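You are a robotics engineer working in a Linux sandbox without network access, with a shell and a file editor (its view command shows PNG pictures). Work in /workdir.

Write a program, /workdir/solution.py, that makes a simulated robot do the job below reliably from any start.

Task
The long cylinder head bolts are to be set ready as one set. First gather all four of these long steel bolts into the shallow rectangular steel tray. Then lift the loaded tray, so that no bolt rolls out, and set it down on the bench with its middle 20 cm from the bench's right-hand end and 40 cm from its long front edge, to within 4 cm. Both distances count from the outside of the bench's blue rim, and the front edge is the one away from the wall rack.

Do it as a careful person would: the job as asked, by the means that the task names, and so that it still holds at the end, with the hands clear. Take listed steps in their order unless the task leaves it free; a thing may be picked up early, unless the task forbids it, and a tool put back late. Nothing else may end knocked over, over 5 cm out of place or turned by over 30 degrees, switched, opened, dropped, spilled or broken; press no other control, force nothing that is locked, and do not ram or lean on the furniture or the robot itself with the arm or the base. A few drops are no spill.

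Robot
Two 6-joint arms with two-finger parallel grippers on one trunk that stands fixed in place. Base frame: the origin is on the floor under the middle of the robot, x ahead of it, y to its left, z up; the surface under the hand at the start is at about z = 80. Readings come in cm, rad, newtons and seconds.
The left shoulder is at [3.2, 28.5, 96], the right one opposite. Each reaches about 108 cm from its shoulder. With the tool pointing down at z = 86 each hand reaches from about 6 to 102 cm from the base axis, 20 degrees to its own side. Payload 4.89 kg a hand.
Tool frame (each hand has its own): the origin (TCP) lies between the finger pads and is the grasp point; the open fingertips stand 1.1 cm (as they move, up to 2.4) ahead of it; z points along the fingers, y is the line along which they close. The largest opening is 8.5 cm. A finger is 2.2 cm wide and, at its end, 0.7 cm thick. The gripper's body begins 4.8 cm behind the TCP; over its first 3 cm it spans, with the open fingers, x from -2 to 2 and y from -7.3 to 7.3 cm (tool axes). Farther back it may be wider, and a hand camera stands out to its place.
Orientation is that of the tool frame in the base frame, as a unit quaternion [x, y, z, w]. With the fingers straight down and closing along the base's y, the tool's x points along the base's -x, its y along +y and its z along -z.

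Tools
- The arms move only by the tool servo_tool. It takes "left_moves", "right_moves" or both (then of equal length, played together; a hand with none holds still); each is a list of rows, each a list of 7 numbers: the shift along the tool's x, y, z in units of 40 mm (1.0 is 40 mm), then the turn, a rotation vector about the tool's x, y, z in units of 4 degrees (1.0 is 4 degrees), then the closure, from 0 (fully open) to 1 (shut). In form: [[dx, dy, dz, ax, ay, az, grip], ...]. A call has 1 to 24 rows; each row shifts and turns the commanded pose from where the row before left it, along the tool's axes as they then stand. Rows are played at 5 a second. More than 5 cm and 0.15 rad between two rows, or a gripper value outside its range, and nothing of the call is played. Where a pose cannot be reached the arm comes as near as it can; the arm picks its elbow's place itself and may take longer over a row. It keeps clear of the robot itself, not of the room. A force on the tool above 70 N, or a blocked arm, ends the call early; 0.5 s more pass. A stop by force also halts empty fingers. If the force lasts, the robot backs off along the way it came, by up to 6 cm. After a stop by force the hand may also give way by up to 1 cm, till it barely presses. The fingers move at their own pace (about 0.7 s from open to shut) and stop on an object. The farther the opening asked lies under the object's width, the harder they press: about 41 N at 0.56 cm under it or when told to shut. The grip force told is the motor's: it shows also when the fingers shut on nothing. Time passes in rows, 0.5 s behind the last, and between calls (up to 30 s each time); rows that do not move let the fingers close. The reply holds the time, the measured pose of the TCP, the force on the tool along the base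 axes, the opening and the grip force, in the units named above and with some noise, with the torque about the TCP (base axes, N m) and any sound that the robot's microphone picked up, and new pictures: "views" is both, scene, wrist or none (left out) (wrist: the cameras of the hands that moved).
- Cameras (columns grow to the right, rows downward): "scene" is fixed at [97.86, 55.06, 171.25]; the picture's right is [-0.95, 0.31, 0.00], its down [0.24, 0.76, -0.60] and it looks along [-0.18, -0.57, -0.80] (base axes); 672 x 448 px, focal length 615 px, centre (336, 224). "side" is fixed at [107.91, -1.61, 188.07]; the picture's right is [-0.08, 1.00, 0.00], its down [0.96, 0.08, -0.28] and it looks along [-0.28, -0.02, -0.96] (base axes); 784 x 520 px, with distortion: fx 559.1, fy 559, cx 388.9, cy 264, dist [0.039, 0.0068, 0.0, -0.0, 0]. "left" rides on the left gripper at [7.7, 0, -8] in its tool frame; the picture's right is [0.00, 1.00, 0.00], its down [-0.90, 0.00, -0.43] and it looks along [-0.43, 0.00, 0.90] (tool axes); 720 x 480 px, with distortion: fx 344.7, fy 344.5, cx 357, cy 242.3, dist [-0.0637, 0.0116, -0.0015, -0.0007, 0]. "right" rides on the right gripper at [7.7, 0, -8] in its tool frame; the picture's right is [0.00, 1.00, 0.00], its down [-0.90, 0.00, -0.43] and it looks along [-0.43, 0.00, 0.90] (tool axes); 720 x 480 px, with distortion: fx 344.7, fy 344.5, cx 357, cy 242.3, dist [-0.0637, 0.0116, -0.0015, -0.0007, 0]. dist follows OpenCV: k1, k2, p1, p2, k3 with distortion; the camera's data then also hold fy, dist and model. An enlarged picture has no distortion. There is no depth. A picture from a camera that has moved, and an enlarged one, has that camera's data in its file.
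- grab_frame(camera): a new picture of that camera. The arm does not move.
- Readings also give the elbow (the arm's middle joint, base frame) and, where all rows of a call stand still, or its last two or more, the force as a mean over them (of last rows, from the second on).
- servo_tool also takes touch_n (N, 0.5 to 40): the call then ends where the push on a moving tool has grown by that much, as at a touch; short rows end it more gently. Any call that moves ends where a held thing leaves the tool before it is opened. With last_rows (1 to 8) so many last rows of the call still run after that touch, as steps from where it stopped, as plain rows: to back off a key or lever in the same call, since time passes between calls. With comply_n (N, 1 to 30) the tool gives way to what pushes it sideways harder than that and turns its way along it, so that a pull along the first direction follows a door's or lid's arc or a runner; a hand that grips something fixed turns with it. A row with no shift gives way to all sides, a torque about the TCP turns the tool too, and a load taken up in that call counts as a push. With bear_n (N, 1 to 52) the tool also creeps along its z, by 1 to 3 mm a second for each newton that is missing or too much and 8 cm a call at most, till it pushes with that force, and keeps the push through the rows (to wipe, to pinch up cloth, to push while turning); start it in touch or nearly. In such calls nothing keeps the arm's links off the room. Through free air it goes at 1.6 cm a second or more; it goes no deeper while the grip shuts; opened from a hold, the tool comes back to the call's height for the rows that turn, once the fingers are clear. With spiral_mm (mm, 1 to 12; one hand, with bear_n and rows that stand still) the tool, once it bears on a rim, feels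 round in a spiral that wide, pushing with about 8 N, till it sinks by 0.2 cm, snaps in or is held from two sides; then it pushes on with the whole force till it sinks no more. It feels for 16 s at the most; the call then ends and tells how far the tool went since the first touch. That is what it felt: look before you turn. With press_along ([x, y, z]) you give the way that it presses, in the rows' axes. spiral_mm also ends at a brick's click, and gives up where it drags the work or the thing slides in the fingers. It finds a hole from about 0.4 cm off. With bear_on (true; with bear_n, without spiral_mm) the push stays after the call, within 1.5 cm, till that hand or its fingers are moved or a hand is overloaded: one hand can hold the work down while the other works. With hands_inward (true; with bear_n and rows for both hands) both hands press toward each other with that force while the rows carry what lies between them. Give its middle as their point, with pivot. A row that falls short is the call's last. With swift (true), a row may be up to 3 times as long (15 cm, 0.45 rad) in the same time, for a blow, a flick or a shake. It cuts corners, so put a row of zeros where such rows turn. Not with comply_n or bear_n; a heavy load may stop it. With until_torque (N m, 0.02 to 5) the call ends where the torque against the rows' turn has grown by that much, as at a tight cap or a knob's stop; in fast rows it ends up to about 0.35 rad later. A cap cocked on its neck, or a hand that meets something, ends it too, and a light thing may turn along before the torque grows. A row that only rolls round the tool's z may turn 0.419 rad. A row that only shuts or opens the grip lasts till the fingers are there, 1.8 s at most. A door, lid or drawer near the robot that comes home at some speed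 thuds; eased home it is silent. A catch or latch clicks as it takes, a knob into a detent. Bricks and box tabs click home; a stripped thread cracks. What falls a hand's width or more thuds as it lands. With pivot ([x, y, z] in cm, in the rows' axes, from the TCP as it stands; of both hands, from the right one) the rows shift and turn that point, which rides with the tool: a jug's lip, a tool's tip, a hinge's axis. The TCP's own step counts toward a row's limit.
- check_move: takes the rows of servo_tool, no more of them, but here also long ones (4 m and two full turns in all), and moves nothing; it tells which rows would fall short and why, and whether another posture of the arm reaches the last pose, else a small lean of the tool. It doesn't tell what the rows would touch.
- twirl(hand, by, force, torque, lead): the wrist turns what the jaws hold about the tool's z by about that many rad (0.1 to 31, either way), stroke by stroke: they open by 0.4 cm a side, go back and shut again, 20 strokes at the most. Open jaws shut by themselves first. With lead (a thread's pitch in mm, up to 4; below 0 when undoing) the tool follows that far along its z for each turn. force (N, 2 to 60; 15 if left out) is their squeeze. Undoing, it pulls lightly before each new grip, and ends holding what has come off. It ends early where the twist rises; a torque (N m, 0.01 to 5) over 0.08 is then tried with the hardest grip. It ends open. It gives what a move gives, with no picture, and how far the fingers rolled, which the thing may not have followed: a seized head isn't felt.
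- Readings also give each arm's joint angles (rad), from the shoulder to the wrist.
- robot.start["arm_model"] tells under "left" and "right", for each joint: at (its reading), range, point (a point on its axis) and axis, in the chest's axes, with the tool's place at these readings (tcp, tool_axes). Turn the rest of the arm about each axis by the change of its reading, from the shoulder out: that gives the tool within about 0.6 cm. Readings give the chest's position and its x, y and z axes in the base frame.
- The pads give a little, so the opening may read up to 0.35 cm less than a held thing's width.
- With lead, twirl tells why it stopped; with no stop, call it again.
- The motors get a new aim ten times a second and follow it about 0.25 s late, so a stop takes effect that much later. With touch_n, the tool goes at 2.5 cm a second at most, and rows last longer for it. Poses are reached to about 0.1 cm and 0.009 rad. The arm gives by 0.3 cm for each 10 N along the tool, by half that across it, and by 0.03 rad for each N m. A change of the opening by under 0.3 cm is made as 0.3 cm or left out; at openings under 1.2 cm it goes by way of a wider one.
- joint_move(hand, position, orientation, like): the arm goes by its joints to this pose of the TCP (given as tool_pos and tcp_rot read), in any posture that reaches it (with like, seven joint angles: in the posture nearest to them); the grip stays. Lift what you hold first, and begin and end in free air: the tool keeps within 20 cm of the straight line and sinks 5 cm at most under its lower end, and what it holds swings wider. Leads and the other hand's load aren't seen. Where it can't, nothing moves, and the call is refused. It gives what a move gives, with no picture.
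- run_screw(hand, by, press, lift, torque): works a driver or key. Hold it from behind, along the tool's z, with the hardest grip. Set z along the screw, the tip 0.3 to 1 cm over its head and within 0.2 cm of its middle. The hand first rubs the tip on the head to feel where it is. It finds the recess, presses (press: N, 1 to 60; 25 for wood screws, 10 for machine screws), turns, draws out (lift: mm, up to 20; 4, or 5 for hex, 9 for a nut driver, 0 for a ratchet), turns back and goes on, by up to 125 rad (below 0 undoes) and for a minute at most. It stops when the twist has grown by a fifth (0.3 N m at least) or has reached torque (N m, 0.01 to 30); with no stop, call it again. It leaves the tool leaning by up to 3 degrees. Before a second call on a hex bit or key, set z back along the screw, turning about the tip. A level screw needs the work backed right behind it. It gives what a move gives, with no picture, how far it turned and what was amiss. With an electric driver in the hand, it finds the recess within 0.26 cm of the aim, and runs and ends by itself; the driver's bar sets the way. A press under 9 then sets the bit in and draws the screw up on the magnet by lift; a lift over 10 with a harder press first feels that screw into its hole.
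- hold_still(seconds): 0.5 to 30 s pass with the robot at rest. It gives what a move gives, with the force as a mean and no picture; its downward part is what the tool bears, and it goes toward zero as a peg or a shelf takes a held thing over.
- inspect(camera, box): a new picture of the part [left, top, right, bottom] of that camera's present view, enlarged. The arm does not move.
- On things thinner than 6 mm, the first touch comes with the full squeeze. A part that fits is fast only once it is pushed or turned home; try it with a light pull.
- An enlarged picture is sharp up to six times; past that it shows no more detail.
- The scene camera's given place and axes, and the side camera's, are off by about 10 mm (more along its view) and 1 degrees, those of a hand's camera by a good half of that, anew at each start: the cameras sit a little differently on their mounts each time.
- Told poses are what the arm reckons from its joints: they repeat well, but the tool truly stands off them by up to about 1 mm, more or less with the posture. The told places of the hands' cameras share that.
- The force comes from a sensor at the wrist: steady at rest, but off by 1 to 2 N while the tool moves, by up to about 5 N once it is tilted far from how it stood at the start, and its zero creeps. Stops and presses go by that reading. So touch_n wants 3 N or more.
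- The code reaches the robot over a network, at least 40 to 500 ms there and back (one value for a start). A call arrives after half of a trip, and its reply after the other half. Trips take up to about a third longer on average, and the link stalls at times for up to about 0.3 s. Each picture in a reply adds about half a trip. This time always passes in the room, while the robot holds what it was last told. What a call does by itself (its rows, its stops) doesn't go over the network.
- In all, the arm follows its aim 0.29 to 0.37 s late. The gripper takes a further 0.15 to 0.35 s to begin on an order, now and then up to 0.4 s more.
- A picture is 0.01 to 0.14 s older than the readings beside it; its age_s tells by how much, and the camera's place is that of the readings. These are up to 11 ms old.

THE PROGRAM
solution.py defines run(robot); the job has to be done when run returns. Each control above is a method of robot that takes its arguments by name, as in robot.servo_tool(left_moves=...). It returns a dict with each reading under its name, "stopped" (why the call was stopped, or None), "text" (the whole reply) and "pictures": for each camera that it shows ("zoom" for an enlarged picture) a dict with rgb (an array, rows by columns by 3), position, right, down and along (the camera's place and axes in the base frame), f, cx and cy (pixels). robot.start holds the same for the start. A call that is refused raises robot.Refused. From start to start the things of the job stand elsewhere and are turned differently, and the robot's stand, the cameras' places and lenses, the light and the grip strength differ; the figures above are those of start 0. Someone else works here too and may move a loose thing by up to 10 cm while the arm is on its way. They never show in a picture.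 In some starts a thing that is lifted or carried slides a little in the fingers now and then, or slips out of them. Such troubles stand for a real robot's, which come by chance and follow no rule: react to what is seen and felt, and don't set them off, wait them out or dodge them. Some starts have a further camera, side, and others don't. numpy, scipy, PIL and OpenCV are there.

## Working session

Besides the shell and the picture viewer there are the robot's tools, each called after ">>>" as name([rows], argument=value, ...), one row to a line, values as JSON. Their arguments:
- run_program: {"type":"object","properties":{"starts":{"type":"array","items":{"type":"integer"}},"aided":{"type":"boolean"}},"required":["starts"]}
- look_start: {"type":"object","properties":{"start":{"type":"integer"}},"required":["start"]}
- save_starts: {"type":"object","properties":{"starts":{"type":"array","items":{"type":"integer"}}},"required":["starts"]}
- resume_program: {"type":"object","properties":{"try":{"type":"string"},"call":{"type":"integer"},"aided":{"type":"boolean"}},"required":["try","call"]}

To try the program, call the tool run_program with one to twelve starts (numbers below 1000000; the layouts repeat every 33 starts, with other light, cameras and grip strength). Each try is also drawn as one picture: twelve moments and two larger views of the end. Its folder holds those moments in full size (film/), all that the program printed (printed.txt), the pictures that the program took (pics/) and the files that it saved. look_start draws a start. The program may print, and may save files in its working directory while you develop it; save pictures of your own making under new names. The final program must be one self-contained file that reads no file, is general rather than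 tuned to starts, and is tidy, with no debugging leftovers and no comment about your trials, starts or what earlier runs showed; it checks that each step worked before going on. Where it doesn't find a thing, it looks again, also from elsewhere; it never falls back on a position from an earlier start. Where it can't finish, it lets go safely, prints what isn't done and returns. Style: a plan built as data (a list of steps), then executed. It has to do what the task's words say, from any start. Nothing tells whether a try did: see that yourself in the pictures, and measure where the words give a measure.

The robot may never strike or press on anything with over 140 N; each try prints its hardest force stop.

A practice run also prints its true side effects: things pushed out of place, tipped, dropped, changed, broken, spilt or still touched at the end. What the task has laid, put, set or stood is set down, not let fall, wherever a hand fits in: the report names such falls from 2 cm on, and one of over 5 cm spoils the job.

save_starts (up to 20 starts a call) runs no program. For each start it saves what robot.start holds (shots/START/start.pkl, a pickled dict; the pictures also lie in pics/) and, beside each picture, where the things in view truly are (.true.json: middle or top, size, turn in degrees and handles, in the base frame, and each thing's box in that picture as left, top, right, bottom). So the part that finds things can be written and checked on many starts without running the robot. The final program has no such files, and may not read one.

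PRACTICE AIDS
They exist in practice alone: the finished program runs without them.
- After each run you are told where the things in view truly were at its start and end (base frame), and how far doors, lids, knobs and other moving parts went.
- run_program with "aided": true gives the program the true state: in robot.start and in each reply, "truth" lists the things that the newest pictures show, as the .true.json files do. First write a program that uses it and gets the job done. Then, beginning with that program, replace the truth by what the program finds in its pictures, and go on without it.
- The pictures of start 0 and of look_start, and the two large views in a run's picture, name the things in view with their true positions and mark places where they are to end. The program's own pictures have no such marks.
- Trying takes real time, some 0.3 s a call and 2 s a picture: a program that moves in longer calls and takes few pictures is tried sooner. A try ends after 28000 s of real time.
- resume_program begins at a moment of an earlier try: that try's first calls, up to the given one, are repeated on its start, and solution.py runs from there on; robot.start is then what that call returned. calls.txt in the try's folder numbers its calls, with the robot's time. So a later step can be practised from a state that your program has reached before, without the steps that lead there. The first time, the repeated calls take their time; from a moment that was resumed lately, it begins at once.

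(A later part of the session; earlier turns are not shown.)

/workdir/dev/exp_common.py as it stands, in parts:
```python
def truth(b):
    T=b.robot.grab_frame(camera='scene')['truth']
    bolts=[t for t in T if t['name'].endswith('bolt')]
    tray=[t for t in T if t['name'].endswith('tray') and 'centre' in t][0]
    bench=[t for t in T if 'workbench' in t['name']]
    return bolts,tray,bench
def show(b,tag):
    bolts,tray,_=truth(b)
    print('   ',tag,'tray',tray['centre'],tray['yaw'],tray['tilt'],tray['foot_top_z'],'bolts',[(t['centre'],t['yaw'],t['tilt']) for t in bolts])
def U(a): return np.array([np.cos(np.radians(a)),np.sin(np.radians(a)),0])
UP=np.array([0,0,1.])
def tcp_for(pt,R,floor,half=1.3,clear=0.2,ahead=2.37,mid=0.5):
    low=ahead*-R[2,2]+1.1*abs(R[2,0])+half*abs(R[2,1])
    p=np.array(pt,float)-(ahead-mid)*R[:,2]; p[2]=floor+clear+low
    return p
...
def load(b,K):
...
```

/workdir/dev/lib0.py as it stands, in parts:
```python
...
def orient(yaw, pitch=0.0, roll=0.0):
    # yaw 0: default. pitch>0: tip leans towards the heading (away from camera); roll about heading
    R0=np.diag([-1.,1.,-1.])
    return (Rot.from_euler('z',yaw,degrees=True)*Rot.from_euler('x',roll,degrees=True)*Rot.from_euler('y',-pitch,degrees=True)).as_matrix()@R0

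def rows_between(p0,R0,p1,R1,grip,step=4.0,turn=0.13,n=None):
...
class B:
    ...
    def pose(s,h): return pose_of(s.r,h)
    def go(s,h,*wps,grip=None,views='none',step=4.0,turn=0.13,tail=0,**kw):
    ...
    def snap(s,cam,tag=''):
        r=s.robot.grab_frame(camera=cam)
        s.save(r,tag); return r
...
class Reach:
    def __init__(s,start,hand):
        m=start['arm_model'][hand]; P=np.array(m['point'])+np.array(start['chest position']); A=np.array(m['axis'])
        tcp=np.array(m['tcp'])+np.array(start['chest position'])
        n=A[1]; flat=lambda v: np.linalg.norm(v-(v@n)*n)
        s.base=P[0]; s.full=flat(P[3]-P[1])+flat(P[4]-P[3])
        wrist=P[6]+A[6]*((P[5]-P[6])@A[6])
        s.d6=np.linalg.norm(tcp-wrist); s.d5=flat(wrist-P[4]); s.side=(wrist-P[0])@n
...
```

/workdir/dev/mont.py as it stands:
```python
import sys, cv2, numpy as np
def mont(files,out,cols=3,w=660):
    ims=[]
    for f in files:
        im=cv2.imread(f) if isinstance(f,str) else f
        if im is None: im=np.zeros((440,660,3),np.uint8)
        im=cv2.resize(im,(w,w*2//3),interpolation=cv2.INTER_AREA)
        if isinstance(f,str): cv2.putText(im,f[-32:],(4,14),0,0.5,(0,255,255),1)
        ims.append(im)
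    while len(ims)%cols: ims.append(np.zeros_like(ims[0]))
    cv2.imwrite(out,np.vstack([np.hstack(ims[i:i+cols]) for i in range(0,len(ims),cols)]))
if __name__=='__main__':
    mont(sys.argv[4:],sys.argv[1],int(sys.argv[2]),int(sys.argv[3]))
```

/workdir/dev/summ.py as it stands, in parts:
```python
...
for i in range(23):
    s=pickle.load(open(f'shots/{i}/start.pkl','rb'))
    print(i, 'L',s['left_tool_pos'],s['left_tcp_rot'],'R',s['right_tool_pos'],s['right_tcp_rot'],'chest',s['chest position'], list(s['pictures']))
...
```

```bash
cd /workdir; grep -v '^    ' runs/004_start1/printed.txt | head -20 | cut -c1-170; python3 dev/mont.py dev/m1.png 4 480 $(ls runs/004_start1/pics/*left.png | grep -v 000_ | sed -n '1p;2p;6p;8p;9p') $(ls runs/004_start1/pics/*right.png | grep -v 000_ | sed -n '1p;2p;3p;7p') $(ls runs/004_start1/pics/*scene.png | tail -1) $(ls runs/004_start1/pics/*scene.png | sed -n 17p) $(ls runs/004_start1/pics/*scene.png | sed -n 16p)
```

```text
right t 2.0 pos [ 54.95 -41.96 108.03] err [-0.05  0.04  0.03] rot 0.23 w 8.53 gf 0.0 F [0.1, 1.0, 0.3] T [-0.15, 0.02, -0.01]
left t 5.2 pos [74.   14.07 88.5 ] err [ 0.    0.07 -0.07] rot 0.26 w 4.31 gf 0.2 F [-0.2, 0.2, 0.4] T [-0.01, -0.04, 0.0]
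left t 7.2 pos [74.03 13.99 82.56] err [ 0.03 -0.01 -0.01] rot 0.34 w 4.31 gf 0.0 F [0.0, -0.2, 0.4] T [0.02, -0.01, 0.0]
left t 9.2 pos [74.03 13.99 82.57] err [0.   0.   0.01] rot 0.0 w 0.93 gf 27.9 F [-0.5, -0.1, 0.5] T [0.04, -0.06, 0.0]
left t 11.0 pos [74.03 14.02 85.55] err [ 0.03  0.02 -0.02] rot 0.23 w 0.93 gf 28.0 F [0.1, 0.2, -0.4] T [-0.03, 0.01, -0.01]
pitch 0 roll 10
left t 15.4 pos [93.46 10.11 86.56] err [-0.05 -0.03 -0.05] rot 0.36 w 0.93 gf 28.2 F [-0.4, 0.5, -0.1] T [-0.1, -0.04, -0.02]
left t 18.3 pos [93.49 10.11 83.18] err [-0.02 -0.03  0.07] rot 0.24 w 0.93 gf 27.8 F [-0.4, 0.3, -0.1] T [-0.05, -0.05, 0.0]
left t 19.9 pos [93.5  10.12 83.14] err [ 0.01  0.01 -0.04] rot 0.38 w 1.83 gf 0.0 F [0.1, 0.4, 0.6] T [-0.08, 0.02, 0.0]
left t 21.7 pos [93.5  10.12 90.1 ] err [-0.01 -0.02 -0.01] rot 0.41 w 1.83 gf 0.2 F [-0.2, 0.2, 0.5] T [-0.04, -0.03, -0.02]
left t 25.8 pos [74.01  3.96 88.56] err [ 0.01 -0.04 -0.01] rot 0.57 w 4.25 gf 0.0 F [0.1, 0.1, 0.4] T [0.0, 0.01, -0.01]
left t 27.9 pos [74.03  3.99 82.65] err [ 0.03 -0.01  0.08] rot 0.32 w 4.25 gf 0.1 F [0.0, -0.4, 0.5] T [0.03, 0.0, 0.0]
left t 29.9 pos [74.04  4.   82.62] err [ 0.01  0.01 -0.03] rot 0.23 w 0.93 gf 27.3 F [-0.1, 0.0, 0.5] T [-0.03, -0.02, 0.0]
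left t 31.6 pos [74.    3.98 85.53] err [ 0.   -0.02 -0.04] rot 0.32 w 0.93 gf 27.9 F [-0.1, -0.4, -0.2] T [0.05, -0.02, 0.0]
pitch 0 roll 5
left t 36.2 pos [91.15  9.99 86.55] err [-0.13  0.05  0.05] rot 0.22 w 0.93 gf 28.0 F [-0.3, 0.2, -0.1] T [-0.04, -0.03, -0.01]
left t 39.1 pos [91.26  9.96 83.02] err [-0.02  0.02  0.02] rot 0.3 w 0.93 gf 27.7 F [-0.1, -0.1, 0.8] T [0.04, -0.05, 0.01]
left t 40.8 pos [91.25  9.95 82.91] err [-0.01 -0.01 -0.11] rot 0.08 w 1.83 gf 0.0 F [0.0, 0.2, 0.7] T [-0.05, 0.01, 0.0]
left t 42.4 pos [91.39  9.95 90.  ] err [ 0.11  0.01 -0.  ] rot 0.5 w 1.83 gf 0.1 F [-0.1, 0.1, 0.2] T [-0.01, -0.01, -0.03]
left t 46.5 pos [73.94 -5.98 88.5 ] err [-0.06  0.02 -0.07] rot 0.56 w 4.25 gf 0.0 F [-0.1, -0.1, 0.6] T [0.01, -0.03, 0.0]
```

View /workdir/dev/m1.png

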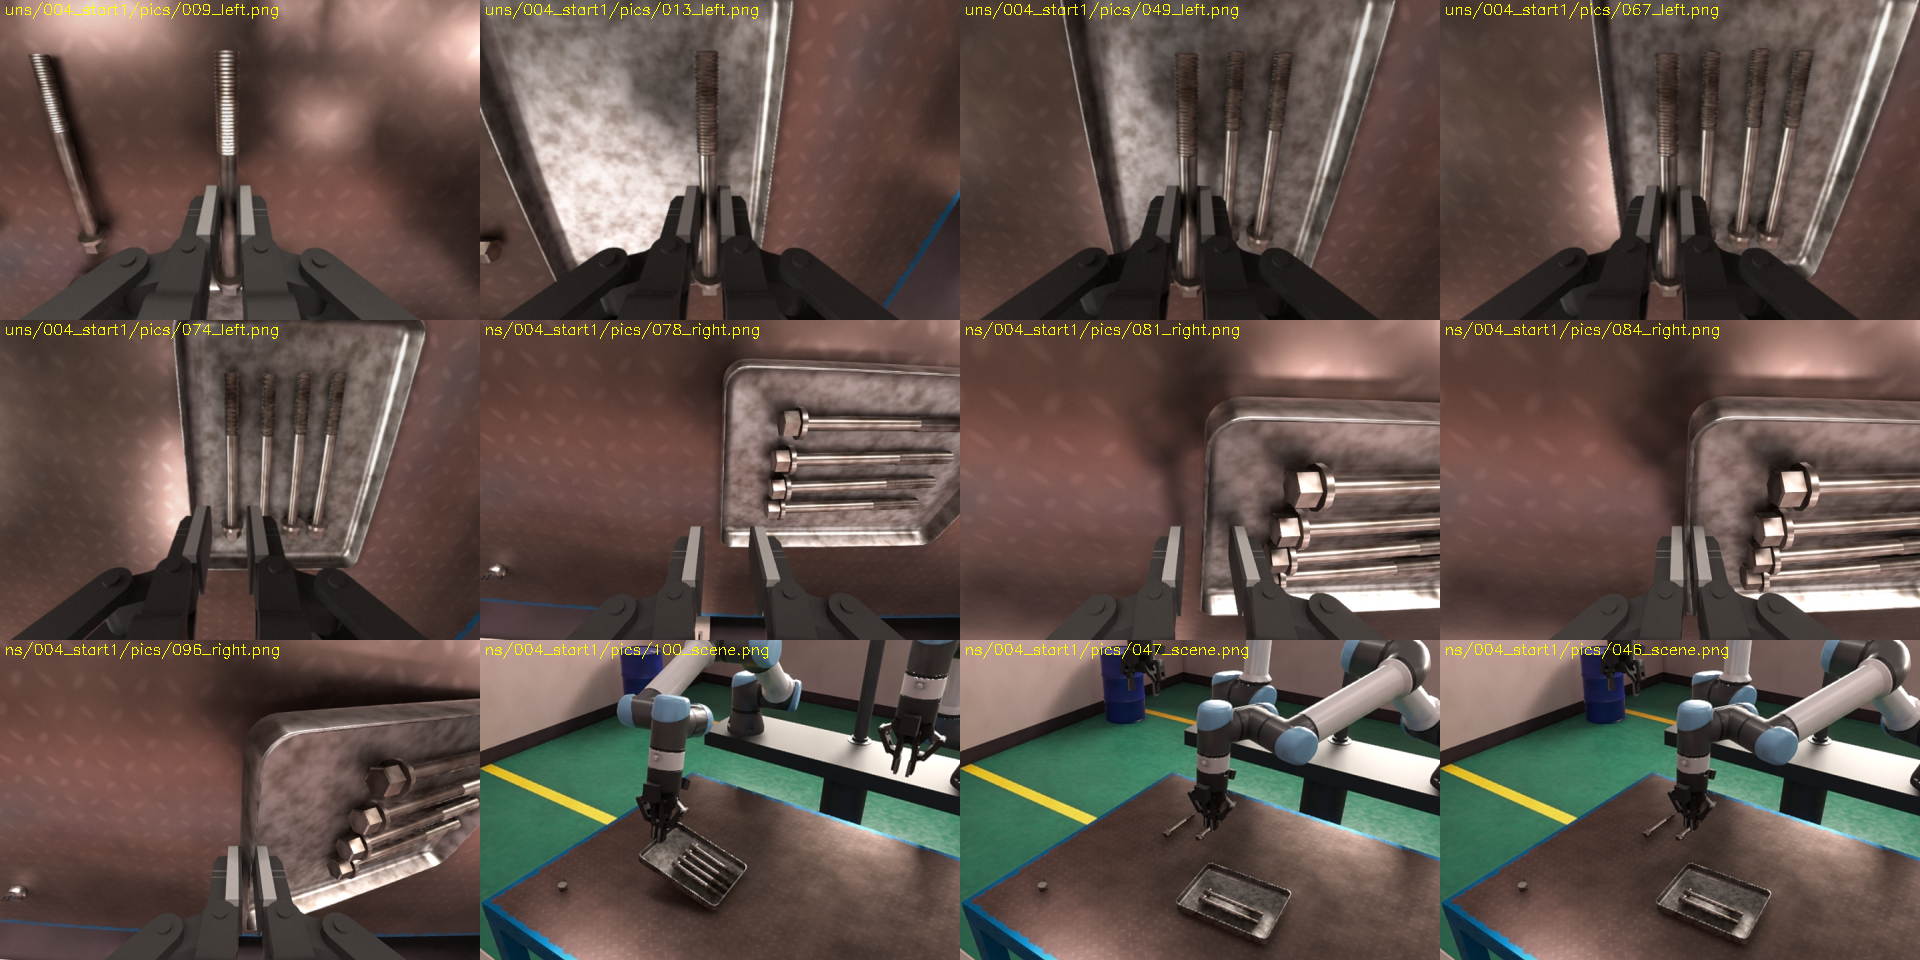

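```bash
cd /workdir; sed -n '62,70p' runs/004_start1/calls.txt; cat >> dev/exp_common.py <<'E'
def go2(b,wl,wr,grip=None,n=None,tail=1,**kw):
    if grip is not None: b.grip={'left':grip,'right':grip}
    W={'left':wl,'right':wr}
    if n is None: n=max(len(rows_between(*b.pose(h),np.array(W[h][0]),W[h][1],0)) for h in W)
    rows={h:rows_between(*b.pose(h),np.array(W[h][0]),W[h][1],b.grip[h],n=n)+[[0,0,0,0,0,0,b.grip[h]]]*tail for h in W}
    for i in range(0,n+tail,24):
        b.r=b.robot.servo_tool(left_moves=rows['left'][i:i+24],right_moves=rows['right'][i:i+24],views='none',**kw)
        if b.r['stopped']: print('STOP',b.r['stopped']); break
    print('t',b.r['time_s'],*[(np.round(b.pose(h)[0]-W[h][0],2).tolist(),b.r[h+'_gripper_width'],b.r[h+'_grip_force'],b.r[h+'_ft_force']) for h in W])
def show2(b,tag):
    bolts,tray,_=truth(b)
    print('   ',tag,'tray',tray['centre'],tray['yaw'],tray['tilt'],tray['foot_top_z'])
E
cat dev/lib0.py dev/exp_common.py > solution.py; cat >> solution.py <<'E'

def run(robot):
    b=B(robot)
    bolts,tray,_=truth(b); c=np.array(tray['centre'])
    a=U(tray['yaw']); a*=np.sign(a[1])
    yaw=(tray['yaw']+90+90)%180-90
    Rl=orient(yaw+180,-40); Rr=orient(yaw,20)
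    pl=tcp_for(c+9.7*a,Rl,80.3); pr=tcp_for(c-9.7*a,Rr,80.3)
    b.go('left',([70,24,100],orient(-90,-10)),(pl+6*UP,Rl),grip=0.72)
    go2(b,(pl+6*UP,Rl),(pr+6*UP,Rr),grip=0.72); b.snap('left'); b.snap('right'); show2(b,'hover')
    go2(b,(pl,Rl),(pr,Rr),n=5,touch_n=6); b.snap('left')
    go2(b,(pl,Rl),(pr,Rr),grip=1.0,n=1,tail=3); show2(b,'gripped')
    d=4*UP
    go2(b,(pl+d,Rl),(pr+d,Rr),n=6,tail=3); show2(b,'lifted'); b.snap('left'); b.snap('right')
    d=4*UP+[94-c[0],-22-c[1],0]
    go2(b,(pl+d,Rl),(pr+d,Rr),n=21,tail=3); show2(b,'moved')
    d-=4.3*UP
    go2(b,(pl+d,Rl),(pr+d,Rr),n=6,tail=0,touch_n=5); show2(b,'down')
    go2(b,b.pose('left'),b.pose('right'),grip=0.76,n=1,tail=3); show2(b,'open')
    d+=8*UP
    go2(b,(pl+d,Rl),(pr+d,Rr),n=5); show(b,'clear')
E
```

```text
62 80.3 s servo_tool
63 82.0 s servo_tool
64 83.6 s servo_tool
65 83.8 s grab_frame
66 84.2 s grab_frame
67 87.6 s servo_tool
68 87.8 s grab_frame
69 92.0 s servo_tool
70 92.2 s grab_frame
```

>>> resume_program(try="004_start1", call=67, aided=true)

```text
start 1: the program ran to its end; ended at 123 s after 23 calls; force stops 0; side effects: none; picture: runs/005_start1/film.png
truly, at the start (base frame, cm): cylinder head bolt middle [73.5, 14.0, 80.7], turned -90.0 degrees; cam cap tray top [90.8, 10.4, 80.3], turned -85.0 degrees; cylinder head bolt middle [73.5, 4.0, 80.7], turned -90.0 degrees; cylinder head bolt middle [73.5, -6.0, 80.7], turned -90.0 degrees; cylinder head bolt middle [73.5, -16.0, 80.7], turned -90.0 degrees; cam cap tray middle [90.8, 10.4, 81.1], turned -85.0 degrees; far end of the workbench top [85.0, -1.0, 80.0], turned -90.0 degrees
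truly, at the end (base frame, cm): cylinder head bolt middle [97.2, -21.6, 81.1], turned -175.0 degrees; cam cap tray top [94.0, -22.0, 80.3], turned -85.0 degrees; cylinder head bolt middle [94.9, -21.8, 81.1], turned -174.0 degrees; cylinder head bolt middle [92.5, -22.2, 81.1], turned -175.0 degrees; cylinder head bolt middle [89.9, -22.3, 81.1], turned -175.0 degrees; cam cap tray middle [94.0, -22.0, 81.1], turned -85.0 degrees; far end of the workbench top [85.0, -1.0, 80.0], turned -90.0 degrees; socket middle [110.0, -26.0, 81.4], turned -90.0 degrees
left t 94.6 pos [88.68 19.98 89.02] err [-0.08  0.02 -0.  ] rot 0.46 w 2.45 gf 0.0 F [-0.1, 2.3, 1.2] T [-0.32, 0.11, -0.21]
t 98.7 ([-0.04, 0.02, -0.03], 2.45, 0.2, [0.2, 2.0, 1.0]) ([-0.03, -0.04, -0.1], 2.39, 0.1, [-0.2, -0.8, 0.2])
    hover tray [90.8, 10.4, 81.1] -85.0 0 [80.0, 82.2]
t 103.1 ([-0.03, 0.04, -0.02], 2.45, 0.0, [0.5, 1.8, 0.9]) ([-0.01, 0.01, 0.1], 2.39, 0.0, [-0.5, -0.5, -0.4])
t 105.3 ([0.02, 0.08, -0.04], 0.28, 23.4, [-0.4, 5.7, 1.2]) ([0.09, -0.2, -0.04], 0.28, 23.9, [-1.6, -4.5, -0.1])
    gripped tray [90.8, 10.4, 81.1] -85.0 0 [80.0, 82.2]
t 108.3 ([0.05, 0.11, -0.19], 0.31, 23.8, [-1.2, 7.8, -2.0]) ([0.09, -0.16, -0.21], 0.28, 23.6, [1.2, -6.4, -4.6])
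    lifted tray [90.8, 10.4, 84.9] -85.0 0 [83.7, 86.1]
t 115.0 ([0.05, 0.1, 0.37], 0.28, 24.0, [-0.6, 12.4, -1.4]) ([0.06, -0.14, 0.09], 0.28, 23.5, [0.6, -10.5, -4.6])
    moved tray [94.0, -22.0, 85.1] -85.0 1 [83.9, 86.3]
STOP stopped in row 6 (left hand): the force on the tool changed by as much as was asked; the commanded pose now lies on the row's line, as far along as the tool got
t 118.1 ([0.07, 0.03, 0.74], 0.28, 23.4, [-0.8, 3.0, 0.3]) ([0.03, -0.24, 0.59], 0.28, 23.6, [0.7, -1.7, -4.2])
    down tray [94.1, -22.1, 81.3] -85.0 1 [80.0, 82.5]
t 120.4 ([0.01, 0.02, 0.0], 2.01, 0.0, [0.1, 1.9, 0.9]) ([-0.08, 0.11, 0.15], 2.01, 0.1, [-0.4, -0.6, -0.7])
    open tray [94.0, -22.0, 81.1] -85.0 0 [80.0, 82.2]
t 122.8 ([0.01, 0.03, 0.02], 2.01, 0.2, [0.3, 1.5, 0.6]) ([0.04, -0.08, 0.01], 2.01, 0.2, [-0.3, -0.9, -1.0])
    clear tray [94.0, -22.0, 81.1] -85.0 0 [80.0, 82.2] bolts [([97.2, -21.6, 81.1], -175.0, 88), ([94.9, -21.8, 81.1], -174.0, 88), ([92.5, -22.2, 81.1], -175.0, 88), ([89.9, -22.3, 81.1], -175.0, 88)]
```

```bash
cd /workdir; cat > dev/t2.py <<'E'
import pickle, numpy as np, cv2, sys
sys.path.insert(0,'dev'); from mont import mont
def proj(p,X):
    d=X-p['position']; return np.stack([d@p['right'],d@p['down']],-1)/(d@p['along'])[...,None]*p['f']+[p['cx'],p['cy']]
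ims=[]
for i,cam,bx,by in [(15,'scene',0,5),(11,'scene',0,-5),(22,'scene',0,0),(0,'side',0,0)]:
    p=pickle.load(open(f'shots/{i}/start.pkl','rb'))['pictures'][cam]
    im=cv2.resize(p['rgb'][...,::-1].copy(),None,fx=1.5,fy=1.5); im=(255*(im/255.)**0.6).astype(np.uint8)
    for y in (40,50,60,70):
        for x in (60,70,80,90,100):
            a,b=(proj(p,np.array([[x+bx,y+by,80.],[x+bx,y+by,95.]]))*1.5).astype(int)
            cv2.line(im,tuple(a),tuple(b),(0,255,255) if y!=50 else (255,0,255),1); cv2.putText(im,f'{x},{y}',tuple(a),0,0.3,(0,255,0),1)
    h,w=im.shape[:2]
    ims.append(im[:h//2+40,w//2-60:] if cam=='scene' and i!=11 else (im[:h//2,w//4:3*w//4] if i==11 else im[h//3:h-60,w//2:]))
import glob
f=sorted(glob.glob('runs/005_start1/pics/*scene.png'))
mont(ims+[f[4],f[5]],'dev/m1.png',3,620)
E
python3 dev/t2.py
```

```text
(no output)
```

View /workdir/dev/m1.png

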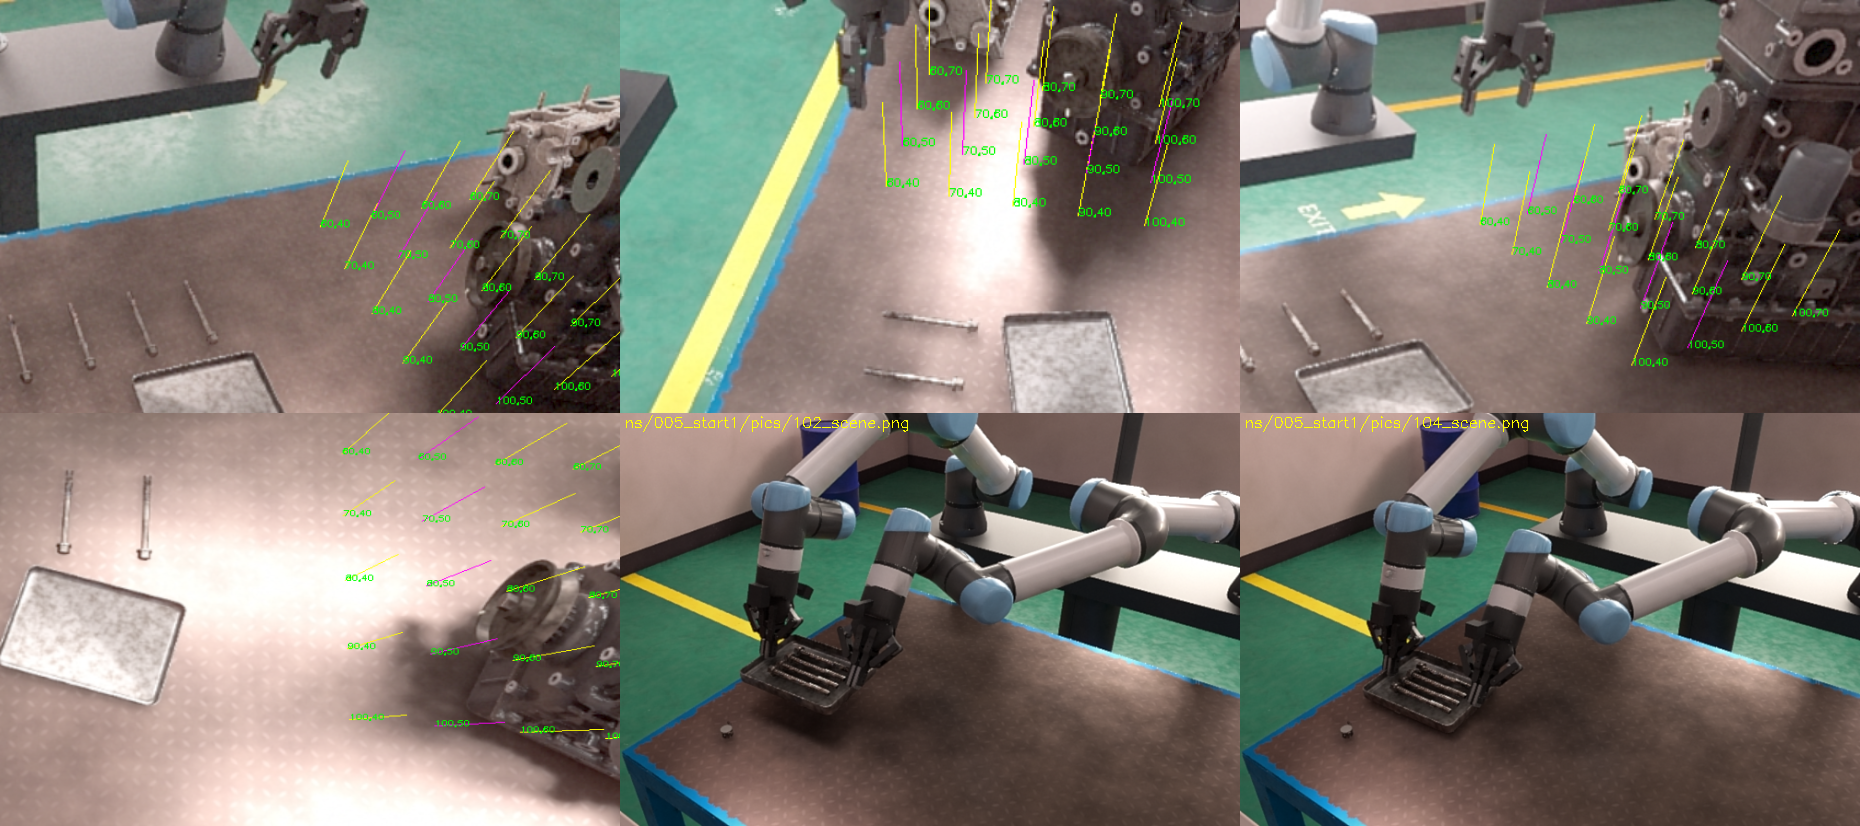

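```bash
cd /workdir; cat > dev/p1_core.py <<'E'
"""Gather the four cylinder head bolts into the steel tray and carry it to its place.

The hand cameras find the bench's corner, the tray and the bolts. One hand at a time
lays the bolts side by side along the tray; then both hands take the tray by two
opposite walls and carry it level. Lengths are in cm and angles in degrees.
"""
from collections import namedtuple

import cv2
import numpy as np
from scipy.optimize import least_squares
from scipy.spatial.transform import Rotation

# The job and its things
BENCH_Z = 80.0
FROM_END, FROM_FRONT = 20.0, 40.0
BOLT_COUNT = 4
BOLT_LENGTH = 13.1
BOLT_AXIS = 0.7                         # height of a lying bolt's axis over its support
TRAY_HALF = np.array([10.0, 7.5])       # half the length and width of the rim
WALL_INSET = 0.25                       # from the rim's outside to the middle of the wall
RIM_Z = BENCH_Z + 2.2
FLOOR_Z = BENCH_Z + 0.3

# The hands
SIDE = {"left": 1, "right": -1}
FULL_OPENING = 8.5
PINCH = 1.85                            # the pinch point lies this far ahead of the TCP
TIP = 0.52                              # and the shut fingertips this far ahead of that
FINGER_HALF_WIDTH, FINGER_THICKNESS = 1.1, 0.7
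CAMERA_IN_TOOL = np.array([7.7, 0.0, -8.0])
CARRY_Z = RIM_Z + 1.8                   # a carried bolt's head just clears the rim
HOVER_Z = BENCH_Z + 8.0
TRAY_LIFT = 4.0

Tray = namedtuple("Tray", "centre yaw")     # yaw: direction of the long side
Bolt = namedtuple("Bolt", "centre yaw")     # yaw: direction from the tip to the head


class Setback(Exception):
    """A step did not work out; it may be tried again after another look."""


# ---------------------------------------------------------------- geometry
# A pose is [x, y, z, yaw, pitch, roll] of the pinch point. At zero angles the fingers
# point down and the camera trails behind them. Yaw is the heading, pitch leans the
# fingertips toward the heading and roll leans them about it.

FINGERS_DOWN = np.diag([-1.0, 1.0, -1.0])


def unit(angle):
    return np.array([np.cos(np.radians(angle)), np.sin(np.radians(angle))])


def bearing(vector):
    return np.degrees(np.arctan2(vector[1], vector[0]))


def wrap(angle, period=360.0):
    return (angle + period / 2) % period - period / 2


def distance(a, b):
    return float(np.linalg.norm(np.subtract(a, b)))


def tool_axes(pose):
    yaw, pitch, roll = pose[3:]
    return Rotation.from_euler("ZXY", [yaw, roll, -pitch], degrees=True).as_matrix() @ FINGERS_DOWN


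def tcp_of(pose):
    return pose[:3] - PINCH * tool_axes(pose)[:, 2]


def at_height(pose, z):
    return np.array([pose[0], pose[1], z, *pose[3:]])


def pose_over(point, floor, angles, opening):
    """The pose over a point at which the fingers' lowest corner just clears the floor."""
    pose = np.array([*point, 0.0, *angles])
    dip = np.abs(tool_axes(pose)[2]) @ [FINGER_HALF_WIDTH, opening / 2 + FINGER_THICKNESS, TIP]
    return at_height(pose, floor + 0.2 + dip)


def bolt_points(bolt):
    return bolt.centre + np.outer(np.linspace(-0.5, 0.5, 27) * BOLT_LENGTH, unit(bolt.yaw))


def in_tray_axes(tray, points):
    return (points - tray.centre) @ np.array([unit(tray.yaw), unit(tray.yaw + 90)]).T


def outside_rim(tray, points):
    """How far each point lies outside the tray's rim (negative inside)."""
    over = np.abs(in_tray_axes(tray, points)) - TRAY_HALF
    return np.linalg.norm(np.maximum(over, 0), axis=-1) + np.minimum(over.max(axis=-1), 0)


def gap_to_bolts(points, bolts):
    """The least distance from the points to the axis of any of the bolts."""
    gaps = [np.linalg.norm(points[:, None] - bolt_points(b), axis=-1).min() for b in bolts]
    return min(gaps, default=np.inf)


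# ---------------------------------------------------------------- arms

class Arm:
    """One arm's reach and its commanded state."""

    def __init__(self, start, name):
        self.name = name
        model, chest = start["arm_model"][name], np.array(start["chest position"])
        points, axes = np.array(model["point"]) + chest, np.array(model["axis"])

        def in_plane(vector):
            return np.linalg.norm(vector - (vector @ axes[1]) * axes[1])

        wrist = points[6] + axes[6] * ((points[5] - points[6]) @ axes[6])
        self.base = points[0]
        self.span = in_plane(points[3] - points[1]) + in_plane(points[4] - points[3])
        self.wrist_link = in_plane(wrist - points[4])
        self.wrist_offset = (wrist - self.base) @ axes[1]
        self.hand_length = distance(model["tcp"] + chest, wrist) + PINCH
        self.pose = self.measured(start, 0.0)
        self.opening = FULL_OPENING

    def measured(self, reply, near_yaw):
        axes = Rotation.from_quat(reply[self.name + "_tcp_rot"]).as_matrix()
        yaw, roll, pitch = Rotation.from_matrix(axes @ FINGERS_DOWN).as_euler("ZXY", degrees=True)
        pinch = reply[self.name + "_tool_pos"] + PINCH * axes[:, 2]
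        return np.array([*pinch, near_yaw + wrap(yaw - near_yaw), -pitch, roll])

    def posture(self, pose):
        """The reach that the arm has to spare at a pose, and its last joint's angle."""
        x_axis, _, z_axis = tool_axes(pose).T
        wrist = pose[:3] - self.hand_length * z_axis - self.base
        swing = bearing(wrist) - np.degrees(np.arcsin(self.wrist_offset / np.hypot(*wrist[:2])))
        normal = np.array([*unit(swing + 90), 0.0])
        link = np.cross(z_axis, normal)
        link /= np.linalg.norm(link)
        stretch = wrist - self.wrist_link * link - self.wrist_offset * normal
        twist = bearing([-x_axis @ link, np.cross(link, x_axis) @ z_axis])
        return self.span - np.linalg.norm(stretch), pose[3] + wrap(twist - pose[3])

    def reaches(self, *poses):
        return all(spare > 1.0 and abs(twist) < 168 for spare, twist in map(self.posture, poses))

    def drawn_in(self, pose):
        """The pose, moved level toward the shoulder if it is out of reach."""
        inward = -unit(bearing(pose[:3] - self.base))
        shortfall = max(0.0, 0.6 - self.posture(pose)[0])
        return pose + np.array([*(1.15 * shortfall * inward), 0, 0, 0, 0])

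    def rows(self, poses):
        """The servo rows that lead from the commanded pose through the poses."""
        closure = float(np.clip(1 - self.opening / FULL_OPENING, 0, 1))
        rows, last = [], self.pose
        for pose in poses:
            back = tool_axes(last).T
            shift = back @ (tcp_of(pose) - tcp_of(last))
            turn = Rotation.from_matrix(back @ tool_axes(pose)).as_rotvec(degrees=True)
            rows.append([*(shift / 4).tolist(), *(turn / 4).tolist(), closure])
            last = pose
        return rows


class Body:
    """Moves the arms through the robot's servo tool."""

    MOST_ROWS = 24

    def __init__(self, robot):
        self.robot = robot
        self.reply = robot.start
        self.arms = {name: Arm(robot.start, name) for name in SIDE}

    def width(self, arm):
        return self.reply[arm.name + "_gripper_width"]

    def move(self, targets, step=4.0, turn=7.0, eased=False, loaded=False, still=1, **options):
        """Move the arms together in straight lines; returns why they stopped, or None."""
        count = 1
        for arm, target in targets.items():
            change = target - arm.pose
            needed = max(np.linalg.norm(change[:3]) / step, np.linalg.norm(change[3:]) / turn)
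            count = max(count, int(np.ceil(needed * (1.5 if eased else 1.0))))
        shares = np.arange(1, count + 1) / count
        if eased:
            shares = shares ** 2 * (3 - 2 * shares)
        shares = [*shares, *[1.0] * still]
        paths = {arm: [arm.drawn_in(arm.pose + share * (target - arm.pose)) for share in shares]
                 for arm, target in targets.items()}
        for first in range(0, len(shares), self.MOST_ROWS):
            parts = {arm: path[first:first + self.MOST_ROWS] for arm, path in paths.items()}
            moves = {arm.name + "_moves": arm.rows(part) for arm, part in parts.items()}
            self.reply = self.robot.servo_tool(views="none", **moves, **options)
            for arm, part in parts.items():
                self.follow(arm, part, loaded)
            if self.reply["stopped"]:
                return self.reply["stopped"]
        return None

    def follow(self, arm, path, loaded):
        """Keep the idea of the commanded pose in step with the readings."""
        nearest = min(path, key=lambda p: distance(p, arm.measured(self.reply, p[3])))
        measured = arm.measured(self.reply, nearest[3])
        if self.reply["stopped"] or distance(measured[:3], path[-1][:3]) > 1.0:
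            arm.pose = measured
        else:
            arm.pose = path[-1] + (0.0 if loaded else 0.3) * (measured - path[-1])

    def go(self, targets, **options):
        """A move that has to arrive."""
        stopped = self.move(targets, **options)
        if stopped:
            raise Setback(stopped)
        for arm, target in targets.items():
            if distance(arm.pose[:3], target[:3]) > 1.0:
                raise Setback(f"the {arm.name} arm fell short")

    def set_opening(self, arms, opening):
        for arm in arms:
            arm.opening = opening
        self.move({arm: arm.pose for arm in arms}, loaded=True, still=3)
E
cat > dev/p2_plan.py <<'E'


# ---------------------------------------------------------------- choosing poses

PITCHES = sorted(range(-45, 26, 5), key=abs)        # further forward, the camera would touch
ROLLS = sorted(range(-40, 41, 5), key=abs)
RELEASE_OPENING = 1.8
WALL_OPENING = 2.2
LANE_LIMIT = 4.2


def headings(yaw):
    """The tool headings that lie along a line of this direction."""
    return [wrap(yaw, 180) + half_turn for half_turn in (0, -180, 180)]


def park_pose(arm):
    y = 30.0 if arm.name == "left" else -45.0
    return np.array([52.0, y, BENCH_Z + 24, 0.0, 0.0, 0.0])


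def viewing_pose(arm, point, reach, yaw):
    """The least leaning pose that shows a point mid-picture, clear of the fingers."""
    outward = bearing(point - arm.base[:2]) - yaw
    for lean in range(0, 55, 5):
        forward, sideways = lean * unit(outward)
        pose = np.array([0, 0, 0, yaw, forward - 10, sideways])
        axes = tool_axes(pose)
        camera = [*point, BENCH_Z] - reach * axes @ [-np.sin(0.175), 0, np.cos(0.175)]
        pose[:3] = camera + axes @ ([0, 0, PINCH] - CAMERA_IN_TOOL)
        if arm.reaches(pose):
            break
    return arm.drawn_in(pose)


def lane_point(arm, tray, offset):
    """The middle of a lane along the tray; positive offsets lie away from the arm."""
    across = unit(tray.yaw + 90)
    return tray.centre + offset * np.sign(across @ (tray.centre - arm.base[:2])) * across


def laying_pose(arm, tray, middle, pick_yaw, pitch, ahead):
    """The pose that lays a bolt, whose middle is this far ahead of the fingers, in a lane."""
    for roll in ROLLS:
        for yaw in sorted(headings(tray.yaw), key=lambda y: abs(y - pick_yaw)):
            pose = pose_over(middle - ahead * unit(yaw), FLOOR_Z, (yaw, pitch, roll), RELEASE_OPENING)
            if arm.reaches(pose, at_height(pose, CARRY_Z + 1)):
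                return pose
    return None


def free_lane(arm, tray, loaded):
    """The middle of the next lane, far ones first, with room for the bolts to come."""
    def reachable(offset):
        return laying_pose(arm, tray, lane_point(arm, tray, offset), 0, 0, 0) is not None

    offsets = np.arange(LANE_LIMIT, -LANE_LIMIT - 0.01, -0.2)
    offsets = offsets[next((i for i, o in enumerate(offsets) if reachable(o)), len(offsets)):]
    gaps = [gap_to_bolts(bolt_points(Bolt(lane_point(arm, tray, o), tray.yaw)), loaded) for o in offsets]
    for spacing in np.arange(2.6, 1.5, -0.2):
        lanes = []
        for offset, gap in zip(offsets, gaps):
            if gap > spacing - 0.01 and (not lanes or lanes[-1] - offset > spacing - 0.01):
                lanes.append(offset)
        if len(lanes) >= max(1, BOLT_COUNT - len(loaded)):
            return lane_point(arm, tray, lanes[0])
    return lane_point(arm, tray, offsets[np.argmax(gaps)]) if len(offsets) else None
E
echo ok
```

```text
ok
```

```bash
cd /workdir; cat >> dev/p2_plan.py <<'E'


Pick = namedtuple("Pick", "arm pose opening ahead")


def finger_room(point, yaw, opening, tray, bolts):
    """The room left by open fingers at a point, to the tray's rim and to bolts."""
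    reach = opening / 2 + FINGER_THICKNESS
    spots = np.array([point + a * unit(yaw) + b * unit(yaw + 90)
                      for a in (-FINGER_HALF_WIDTH, 0, FINGER_HALF_WIDTH)
                      for b in np.linspace(-reach, reach, 9)])
    to_rim = np.abs(outside_rim(tray, spots) + WALL_INSET).min() - 0.3 if tray else np.inf
    return min(to_rim, gap_to_bolts(spots, bolts) - 0.7)


def plan_pick(arms, bolt, tray, others, loaded):
    """The most upright grasp of a bolt from which the same hand can lay it in the tray."""
    grips = [(bolt.centre + along * unit(bolt.yaw), opening)
             for along in (0.4, -0.6, 1.4, -1.6, 2.4, -2.6, 3.4, -3.6) for opening in (4.6, 3.2, 2.2)]
    point, opening = max(grips, key=lambda g: min(0.4, finger_room(g[0], bolt.yaw, g[1], tray, others)))
    floor = FLOOR_Z if outside_rim(tray, point) < 0 else BENCH_Z
    options = []
    for arm in arms:
        lane = free_lane(arm, tray, loaded)
        for yaw in headings(bolt.yaw) if lane is not None else []:
            ahead = (bolt.centre - point) @ unit(yaw)
            for pitch in PITCHES:
                pose = pose_over(point, floor, (yaw, pitch, 0), opening)
                if not arm.reaches(pose, at_height(pose, HOVER_Z)):
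                    continue
                laying = laying_pose(arm, tray, lane, yaw, pitch, ahead)
                if laying is not None:
                    cost = abs(pitch) + 2 * abs(laying[5]) + abs(yaw) / 10 + 15 * (arm.name == "right")
                    options.append((cost, Pick(arm, pose, opening, ahead)))
                    break
    return min(options, key=lambda option: option[0])[1] if options else None


def carried(pose, tray, goal, turn):
    """Where a hand that holds the tray ends when the tray is turned and taken to the goal."""
    arm_to_hand = pose[:2] - tray.centre
    spot = goal + np.linalg.norm(arm_to_hand) * unit(bearing(arm_to_hand) + turn)
    return np.array([*spot, pose[2], pose[3] + turn, pose[4], pose[5]])


def wall_hold(arm, point, wall_yaw, tray, goal, turn):
    """The most upright hold on a wall that the arm can keep all the way to the goal."""
    for pitch in PITCHES:
        for yaw in headings(wall_yaw):
            pose = pose_over(point, FLOOR_Z, (yaw, pitch, 0), WALL_OPENING)
            end = carried(pose, tray, goal, turn)
            if arm.reaches(pose, end, at_height(pose, HOVER_Z), at_height(end, HOVER_Z)):
                return pose
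    return None


def plan_carries(arms, tray, loaded, goal):
    """Ways to carry the tray by two opposite walls, best first, as (holds, turn)."""
    options = []
    for quarter, half in zip((0, 90), TRAY_HALF - WALL_INSET):
        leftward = (tray.yaw + quarter) % 180
        if abs(leftward - 90) > 60:
            continue
        for stagger in (0, -2.5, 2.5):
            to_left_hold = half * unit(leftward) + stagger * unit(leftward - 90)
            points = {arm: tray.centre + SIDE[arm.name] * to_left_hold for arm in arms}
            room = min(finger_room(p, leftward - 90, WALL_OPENING, None, loaded) for p in points.values())
            for turn in (0, -15, 15, -30, 30):
                holds = {arm: wall_hold(arm, p, leftward - 90, tray, goal, turn) for arm, p in points.items()}
                if all(hold is not None for hold in holds.values()):
                    cost = (sum(abs(hold[4]) for hold in holds.values()) + 1.5 * abs(turn)
                            + 4 * abs(stagger) + quarter / 3 + 100 * max(0, 0.3 - room))
                    options.append((cost, holds, turn))
    return [option[1:] for option in sorted(options, key=lambda option: option[0])]
E
cat > dev/job_truth.py <<'E'


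import pickle
class TJob:
    def __init__(s,robot):
        s.robot=robot; s.body=Body(robot); s.L=s.body.arms['left']; s.R=s.body.arms['right']; s.k=0; s.things={}
        s.tray=None; s.bolts=[]
        s.take(robot.start['truth'])
    def take(s,T):
        old=s.tray
        for t in T:
            if t['name'].endswith('tray') and 'centre' in t: s.tray=Tray(np.array(t['centre'][:2]),t['yaw']); s.traw=t
            if 'workbench' in t['name']: s.goal=np.array(t['top'][:2])+[4,-16]
        B=[t for t in T if t['name'].endswith('bolt')]
        if len(B)==4:
            s.bolts=[Bolt(np.array(t['centre'][:2]),t['yaw']+90) for t in B]; s.braw=B
    def look(s,arm,tag):
        r=s.robot.grab_frame(camera=arm.name); sc=s.robot.grab_frame(camera='side')
        oldt,oldb=s.tray,s.bolts
        s.take(sc['truth']); s.k+=1
        if tag not in('loaded','end','lifted','lift') and distance(oldt.centre,s.tray.centre)>1: print('TRAY MOVED',tag,oldt,s.tray)
        if tag in('bolt','overview','cal'):
            for b in s.bolts:
                if min(distance(b.centre,o.centre) for o in oldb)>1: print('BOLT MOVED',tag,b)
        p=r['pictures'][arm.name]
        pickle.dump(dict(tag=tag,arm=arm.name,pic=p,pose=arm.pose,reading={k:v for k,v in s.body.reply.items() if k not in('pictures','truth')},tray=s.traw,bolts=s.braw,goal=s.goal),open(f'v{s.k:02d}_{tag}.pkl','wb'))
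    def split(s):
        ins=[b for b in s.bolts if outside_rim(s.tray,bolt_points(b)).max()<0]
        return ins,[b for b in s.bolts if not any(b is i for i in ins)]
    def rise(s,arm,z=HOVER_Z):
        if arm.pose[2]<z: s.body.go({arm:at_height(arm.pose,z)},step=2.5)
    def view(s,arm,pt,reach,yaw,tag):
        s.rise(arm); arm.opening=FULL_OPENING
        s.body.go({arm:viewing_pose(arm,np.array(pt),reach,yaw)}); s.look(arm,tag)
    def park(s,arm):
        s.rise(arm); s.body.go({arm:park_pose(arm)})
    def load(s):
        body=s.body
        ins,out=s.split(); bolt=max(out,key=lambda b:b.centre[1])
        arms=[s.L,s.R]
        for i in range(3):
            pk=plan_pick(arms,bolt,s.tray,[b for b in s.bolts if b is not bolt],ins)
            if pk is None: raise RuntimeError('no pick')
            arm=pk.arm; other=s.L if arm is s.R else s.R
            if distance(other.pose[:3],park_pose(other)[:3])>2: s.park(other)
            arm.opening=pk.opening
            body.go({arm:at_height(pk.pose,HOVER_Z)}); s.look(arm,'bolt')
            ins,out=s.split(); nb=min(out,key=lambda b:distance(b.centre,bolt.centre))
            same=distance(nb.centre,bolt.centre)<.3; bolt=nb
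            if same: break
        st=body.move({arm:pk.pose},step=1.5,touch_n=8)
        body.set_opening([arm],0)
        if st or not .7<body.width(arm)<1.3: print('grasp',st,body.width(arm))
        body.go({arm:at_height(pk.pose,CARRY_Z+pk.pose[2]-80.7)},step=1.2,eased=True)
        s.look(arm,'lift')
        for i in range(3):
            tray=s.tray; ins=s.split()[0]
            lay=laying_pose(arm,tray,free_lane(arm,tray,ins),pk.pose[3],pk.pose[4],pk.ahead)
            if lay is None: raise RuntimeError('no lay')
            over=at_height(lay,CARRY_Z+lay[2]-81.0)
            short=over.copy(); short[:2]-=4*unit(lay[3])
            body.go({arm:short},step=3,eased=True); s.look(arm,'short')
            if distance(tray.centre,s.tray.centre)>.3: continue
            body.go({arm:over},step=2); s.look(arm,'over')
            if distance(tray.centre,s.tray.centre)<.3: break
        st=body.move({arm:lay},step=1,touch_n=6)
        print(arm.name,'pick',pk.pose[3:].round(),'lay',lay.round(1),st,body.width(arm),'drift',(arm.measured(body.reply,lay[3])-lay).round(2))
        body.set_opening([arm],RELEASE_OPENING)
        s.view(arm,s.tray.centre,34,lay[3],'loaded')
    def carry(s):
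        body=s.body; arms=[s.L,s.R]
        ins,_=s.split(); tray=s.tray
        holds,turn=plan_carries(arms,tray,ins,s.goal)[0]
        print('carry',turn,[h.round(1) for h in holds.values()])
        for a in arms: a.opening=WALL_OPENING
        for a in arms: body.go({a:at_height(holds[a],HOVER_Z)}); s.look(a,'wall')
        if distance(tray.centre,s.tray.centre)>.3: raise Setback('moved')
        st=body.move(holds,step=1.5,touch_n=8)
        body.set_opening(arms,0); print('held',st,[body.width(a) for a in arms])
        try:
            body.go({a:at_height(h,h[2]+TRAY_LIFT) for a,h in holds.items()},step=1,eased=True,loaded=True); s.look(s.L,'lifted'); print(s.traw['centre'],s.traw['tilt'])
            ends={a:carried(h,tray,s.goal,turn) for a,h in holds.items()}
            body.go({a:at_height(h,h[2]+TRAY_LIFT) for a,h in ends.items()},step=3,eased=True,loaded=True); s.look(s.R,'lifted'); print(s.traw['centre'],s.traw['tilt'],[(body.width(a),body.reply[a.name+'_ft_force']) for a in arms])
        except Setback as e:
            print('CARRY SETBACK',e,[(body.width(a),body.reply[a.name+'_ft_force']) for a in arms]); s.look(s.R,'lifted'); print(s.traw)
        st=body.move({a:at_height(a.pose,holds[a][2]-0.1) for a in arms},step=1,touch_n=14,loaded=True); print('down',st,[(a.pose[2]-holds[a][2]).round(2) for a in arms])
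        body.set_opening(arms,WALL_OPENING)
        body.go({a:at_height(a.pose,HOVER_Z) for a in arms},step=2)
        s.park(s.L); s.view(s.R,s.tray.centre,34,0,'end'); print('goal',s.goal,s.tray)

def run(robot):
    j=TJob(robot); body=j.body; L,R=j.L,j.R
    body.go({L:np.array([70,16,106,0,-10,0.]),R:np.array([68,-20,106,0,-25,0.])}); j.look(L,'cal'); j.look(R,'cal')
    body.go({L:np.array([74,15,104,-40,-5,0.]),R:np.array([72,-21,104,40,-10,0.])}); j.look(L,'cal'); j.look(R,'cal')
    body.go({L:np.array([78,14,104,-90,0,0.]),R:np.array([76,-20,104,90,0,0.])}); j.look(L,'cal'); j.look(R,'cal')
    j.park(R)
    j.view(L,(73,0),42,0,'overview')
    j.view(L,j.tray.centre,34,-90,'tray')
    for i in range(8):
        if not j.split()[1]: break
        try: j.load()
        except Setback as e:
            print('SETBACK',e,[body.width(a) for a in (L,R)]); j.look(L,'lift'); print(j.braw)
            j.view(L,(78,0),42,0,'overview')
    for i in range(3):
        try: j.carry()
        except Setback as e: print('SETBACK',e)
        if distance(j.tray.centre,j.goal)<2: break
        j.park(R); j.view(L,j.tray.centre,34,-90,'tray')
E
cat dev/p1_core.py dev/p2_plan.py dev/job_truth.py > solution.py; cat > dev/t3.py <<'E'
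import sys,time,pickle; sys.path.insert(0,'.')
from solution import *
s=pickle.load(open('shots/0/start.pkl','rb'))
arms=[Arm(s,n) for n in SIDE]
print(arms[0].pose, arms[0].posture(arms[0].pose), arms[1].posture(arms[1].pose))
for c,yaw,g,b in [((91.6,8.1),77,(89,-17),(73.5,-16)),((97.8,5.4),-87,(94,-22),(78.5,-21)),((97.3,2.7),-86,(94,-22),(78.5,-21)),((92.5,10.9),-9,(89,-17),(73.5,-16)),((97.7,10.1),-101,(94,-17),(78.5,-16)),((101,-3),-90,(94,-22),(78.5,-21))]:
    t=time.time(); tray=Tray(np.array(c),yaw)
    pk=plan_pick(arms,Bolt(np.array(b),0),tray,[],[])
    if pk:
        lane=free_lane(pk.arm,tray,[]); print(c,yaw,pk.arm.name,pk.pose.round(1),laying_pose(pk.arm,tray,lane,pk.pose[3],pk.pose[4],pk.ahead).round(1),round(time.time()-t,2))
    t=time.time(); o=plan_carries(arms,tray,[],np.array(g)); print('   ',len(o),o and (o[0][1],[h.round(0) for h in o[0][0].values()]),round(time.time()-t,2), viewing_pose(arms[0],np.array(c),34,-90).round())
E
python3 dev/t3.py
```

```text
[ 5.28063000e+01  1.86400037e+01  1.03450004e+02 -1.14591406e-01
 -1.14591406e-01 -1.14591330e-04] (np.float64(29.043495069107287), np.float64(11.560804482109347)) (np.float64(20.090141289112225), np.float64(-6.590353708140611))
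(91.6, 8.1) 77 left [ 73.9 -16.   80.7   0.    0.    0. ] [ 95.8   7.5  81.4  77.    0.  -15. ] 0.05
    9 (0, [array([ 94.,  18.,  81., -13.,  20.,   0.]), array([ 89.,  -1.,  81., 167., -10.,   0.])]) 0.08 [ 86.   4. 103. -90.  -4.  14.]
(97.8, 5.4) -87 left [ 78.9 -21.   81.1   0.   20.    0. ] [102.    5.2  82.  -87.   20.   25. ] 0.11
    0 [] 0.13 [ 90.   3. 102. -90.  -3.  19.]
(97.3, 2.7) -86 left [ 78.9 -21.   81.1   0.   20.    0. ] [101.5   2.6  82.  -86.   20.   25. ] 0.06
    1 (0, [array([  97.,   12.,   82., -176.,  -45.,    0.]), array([98., -7., 81.,  4., 20.,  0.])]) 0.12 [ 88.   1. 102. -90.  -0.  23.]
(92.5, 10.9) -9 left [  73.9  -16.    80.7 -180.     0.     0. ] [ 91.4   6.8  81.6  -9.    0.  -25. ] 0.16
    7 (0, [array([94., 18., 81., -9., 25.,  0.]), array([ 91.,   4.,  81., 171., -20.,   0.])]) 0.1 [ 87.   7. 103. -90.  -5.  14.]
(97.7, 10.1) -101 left [ 78.9 -16.   80.9   0.   10.    0. ] [ 101.7    8.9   81.8 -101.    10.    25. ] 0.23
    0 [] 0.13 [ 90.   7. 102. -90.  -3.  19.]
(101, -3) -90 left [ 78.9 -21.   81.1   0.   20.    0. ] [100.   -3.4  82.  -90.   20.   30. ] 0.33
    0 [] 0.12 [ 90.  -4. 101. -90.   3.  27.]
```

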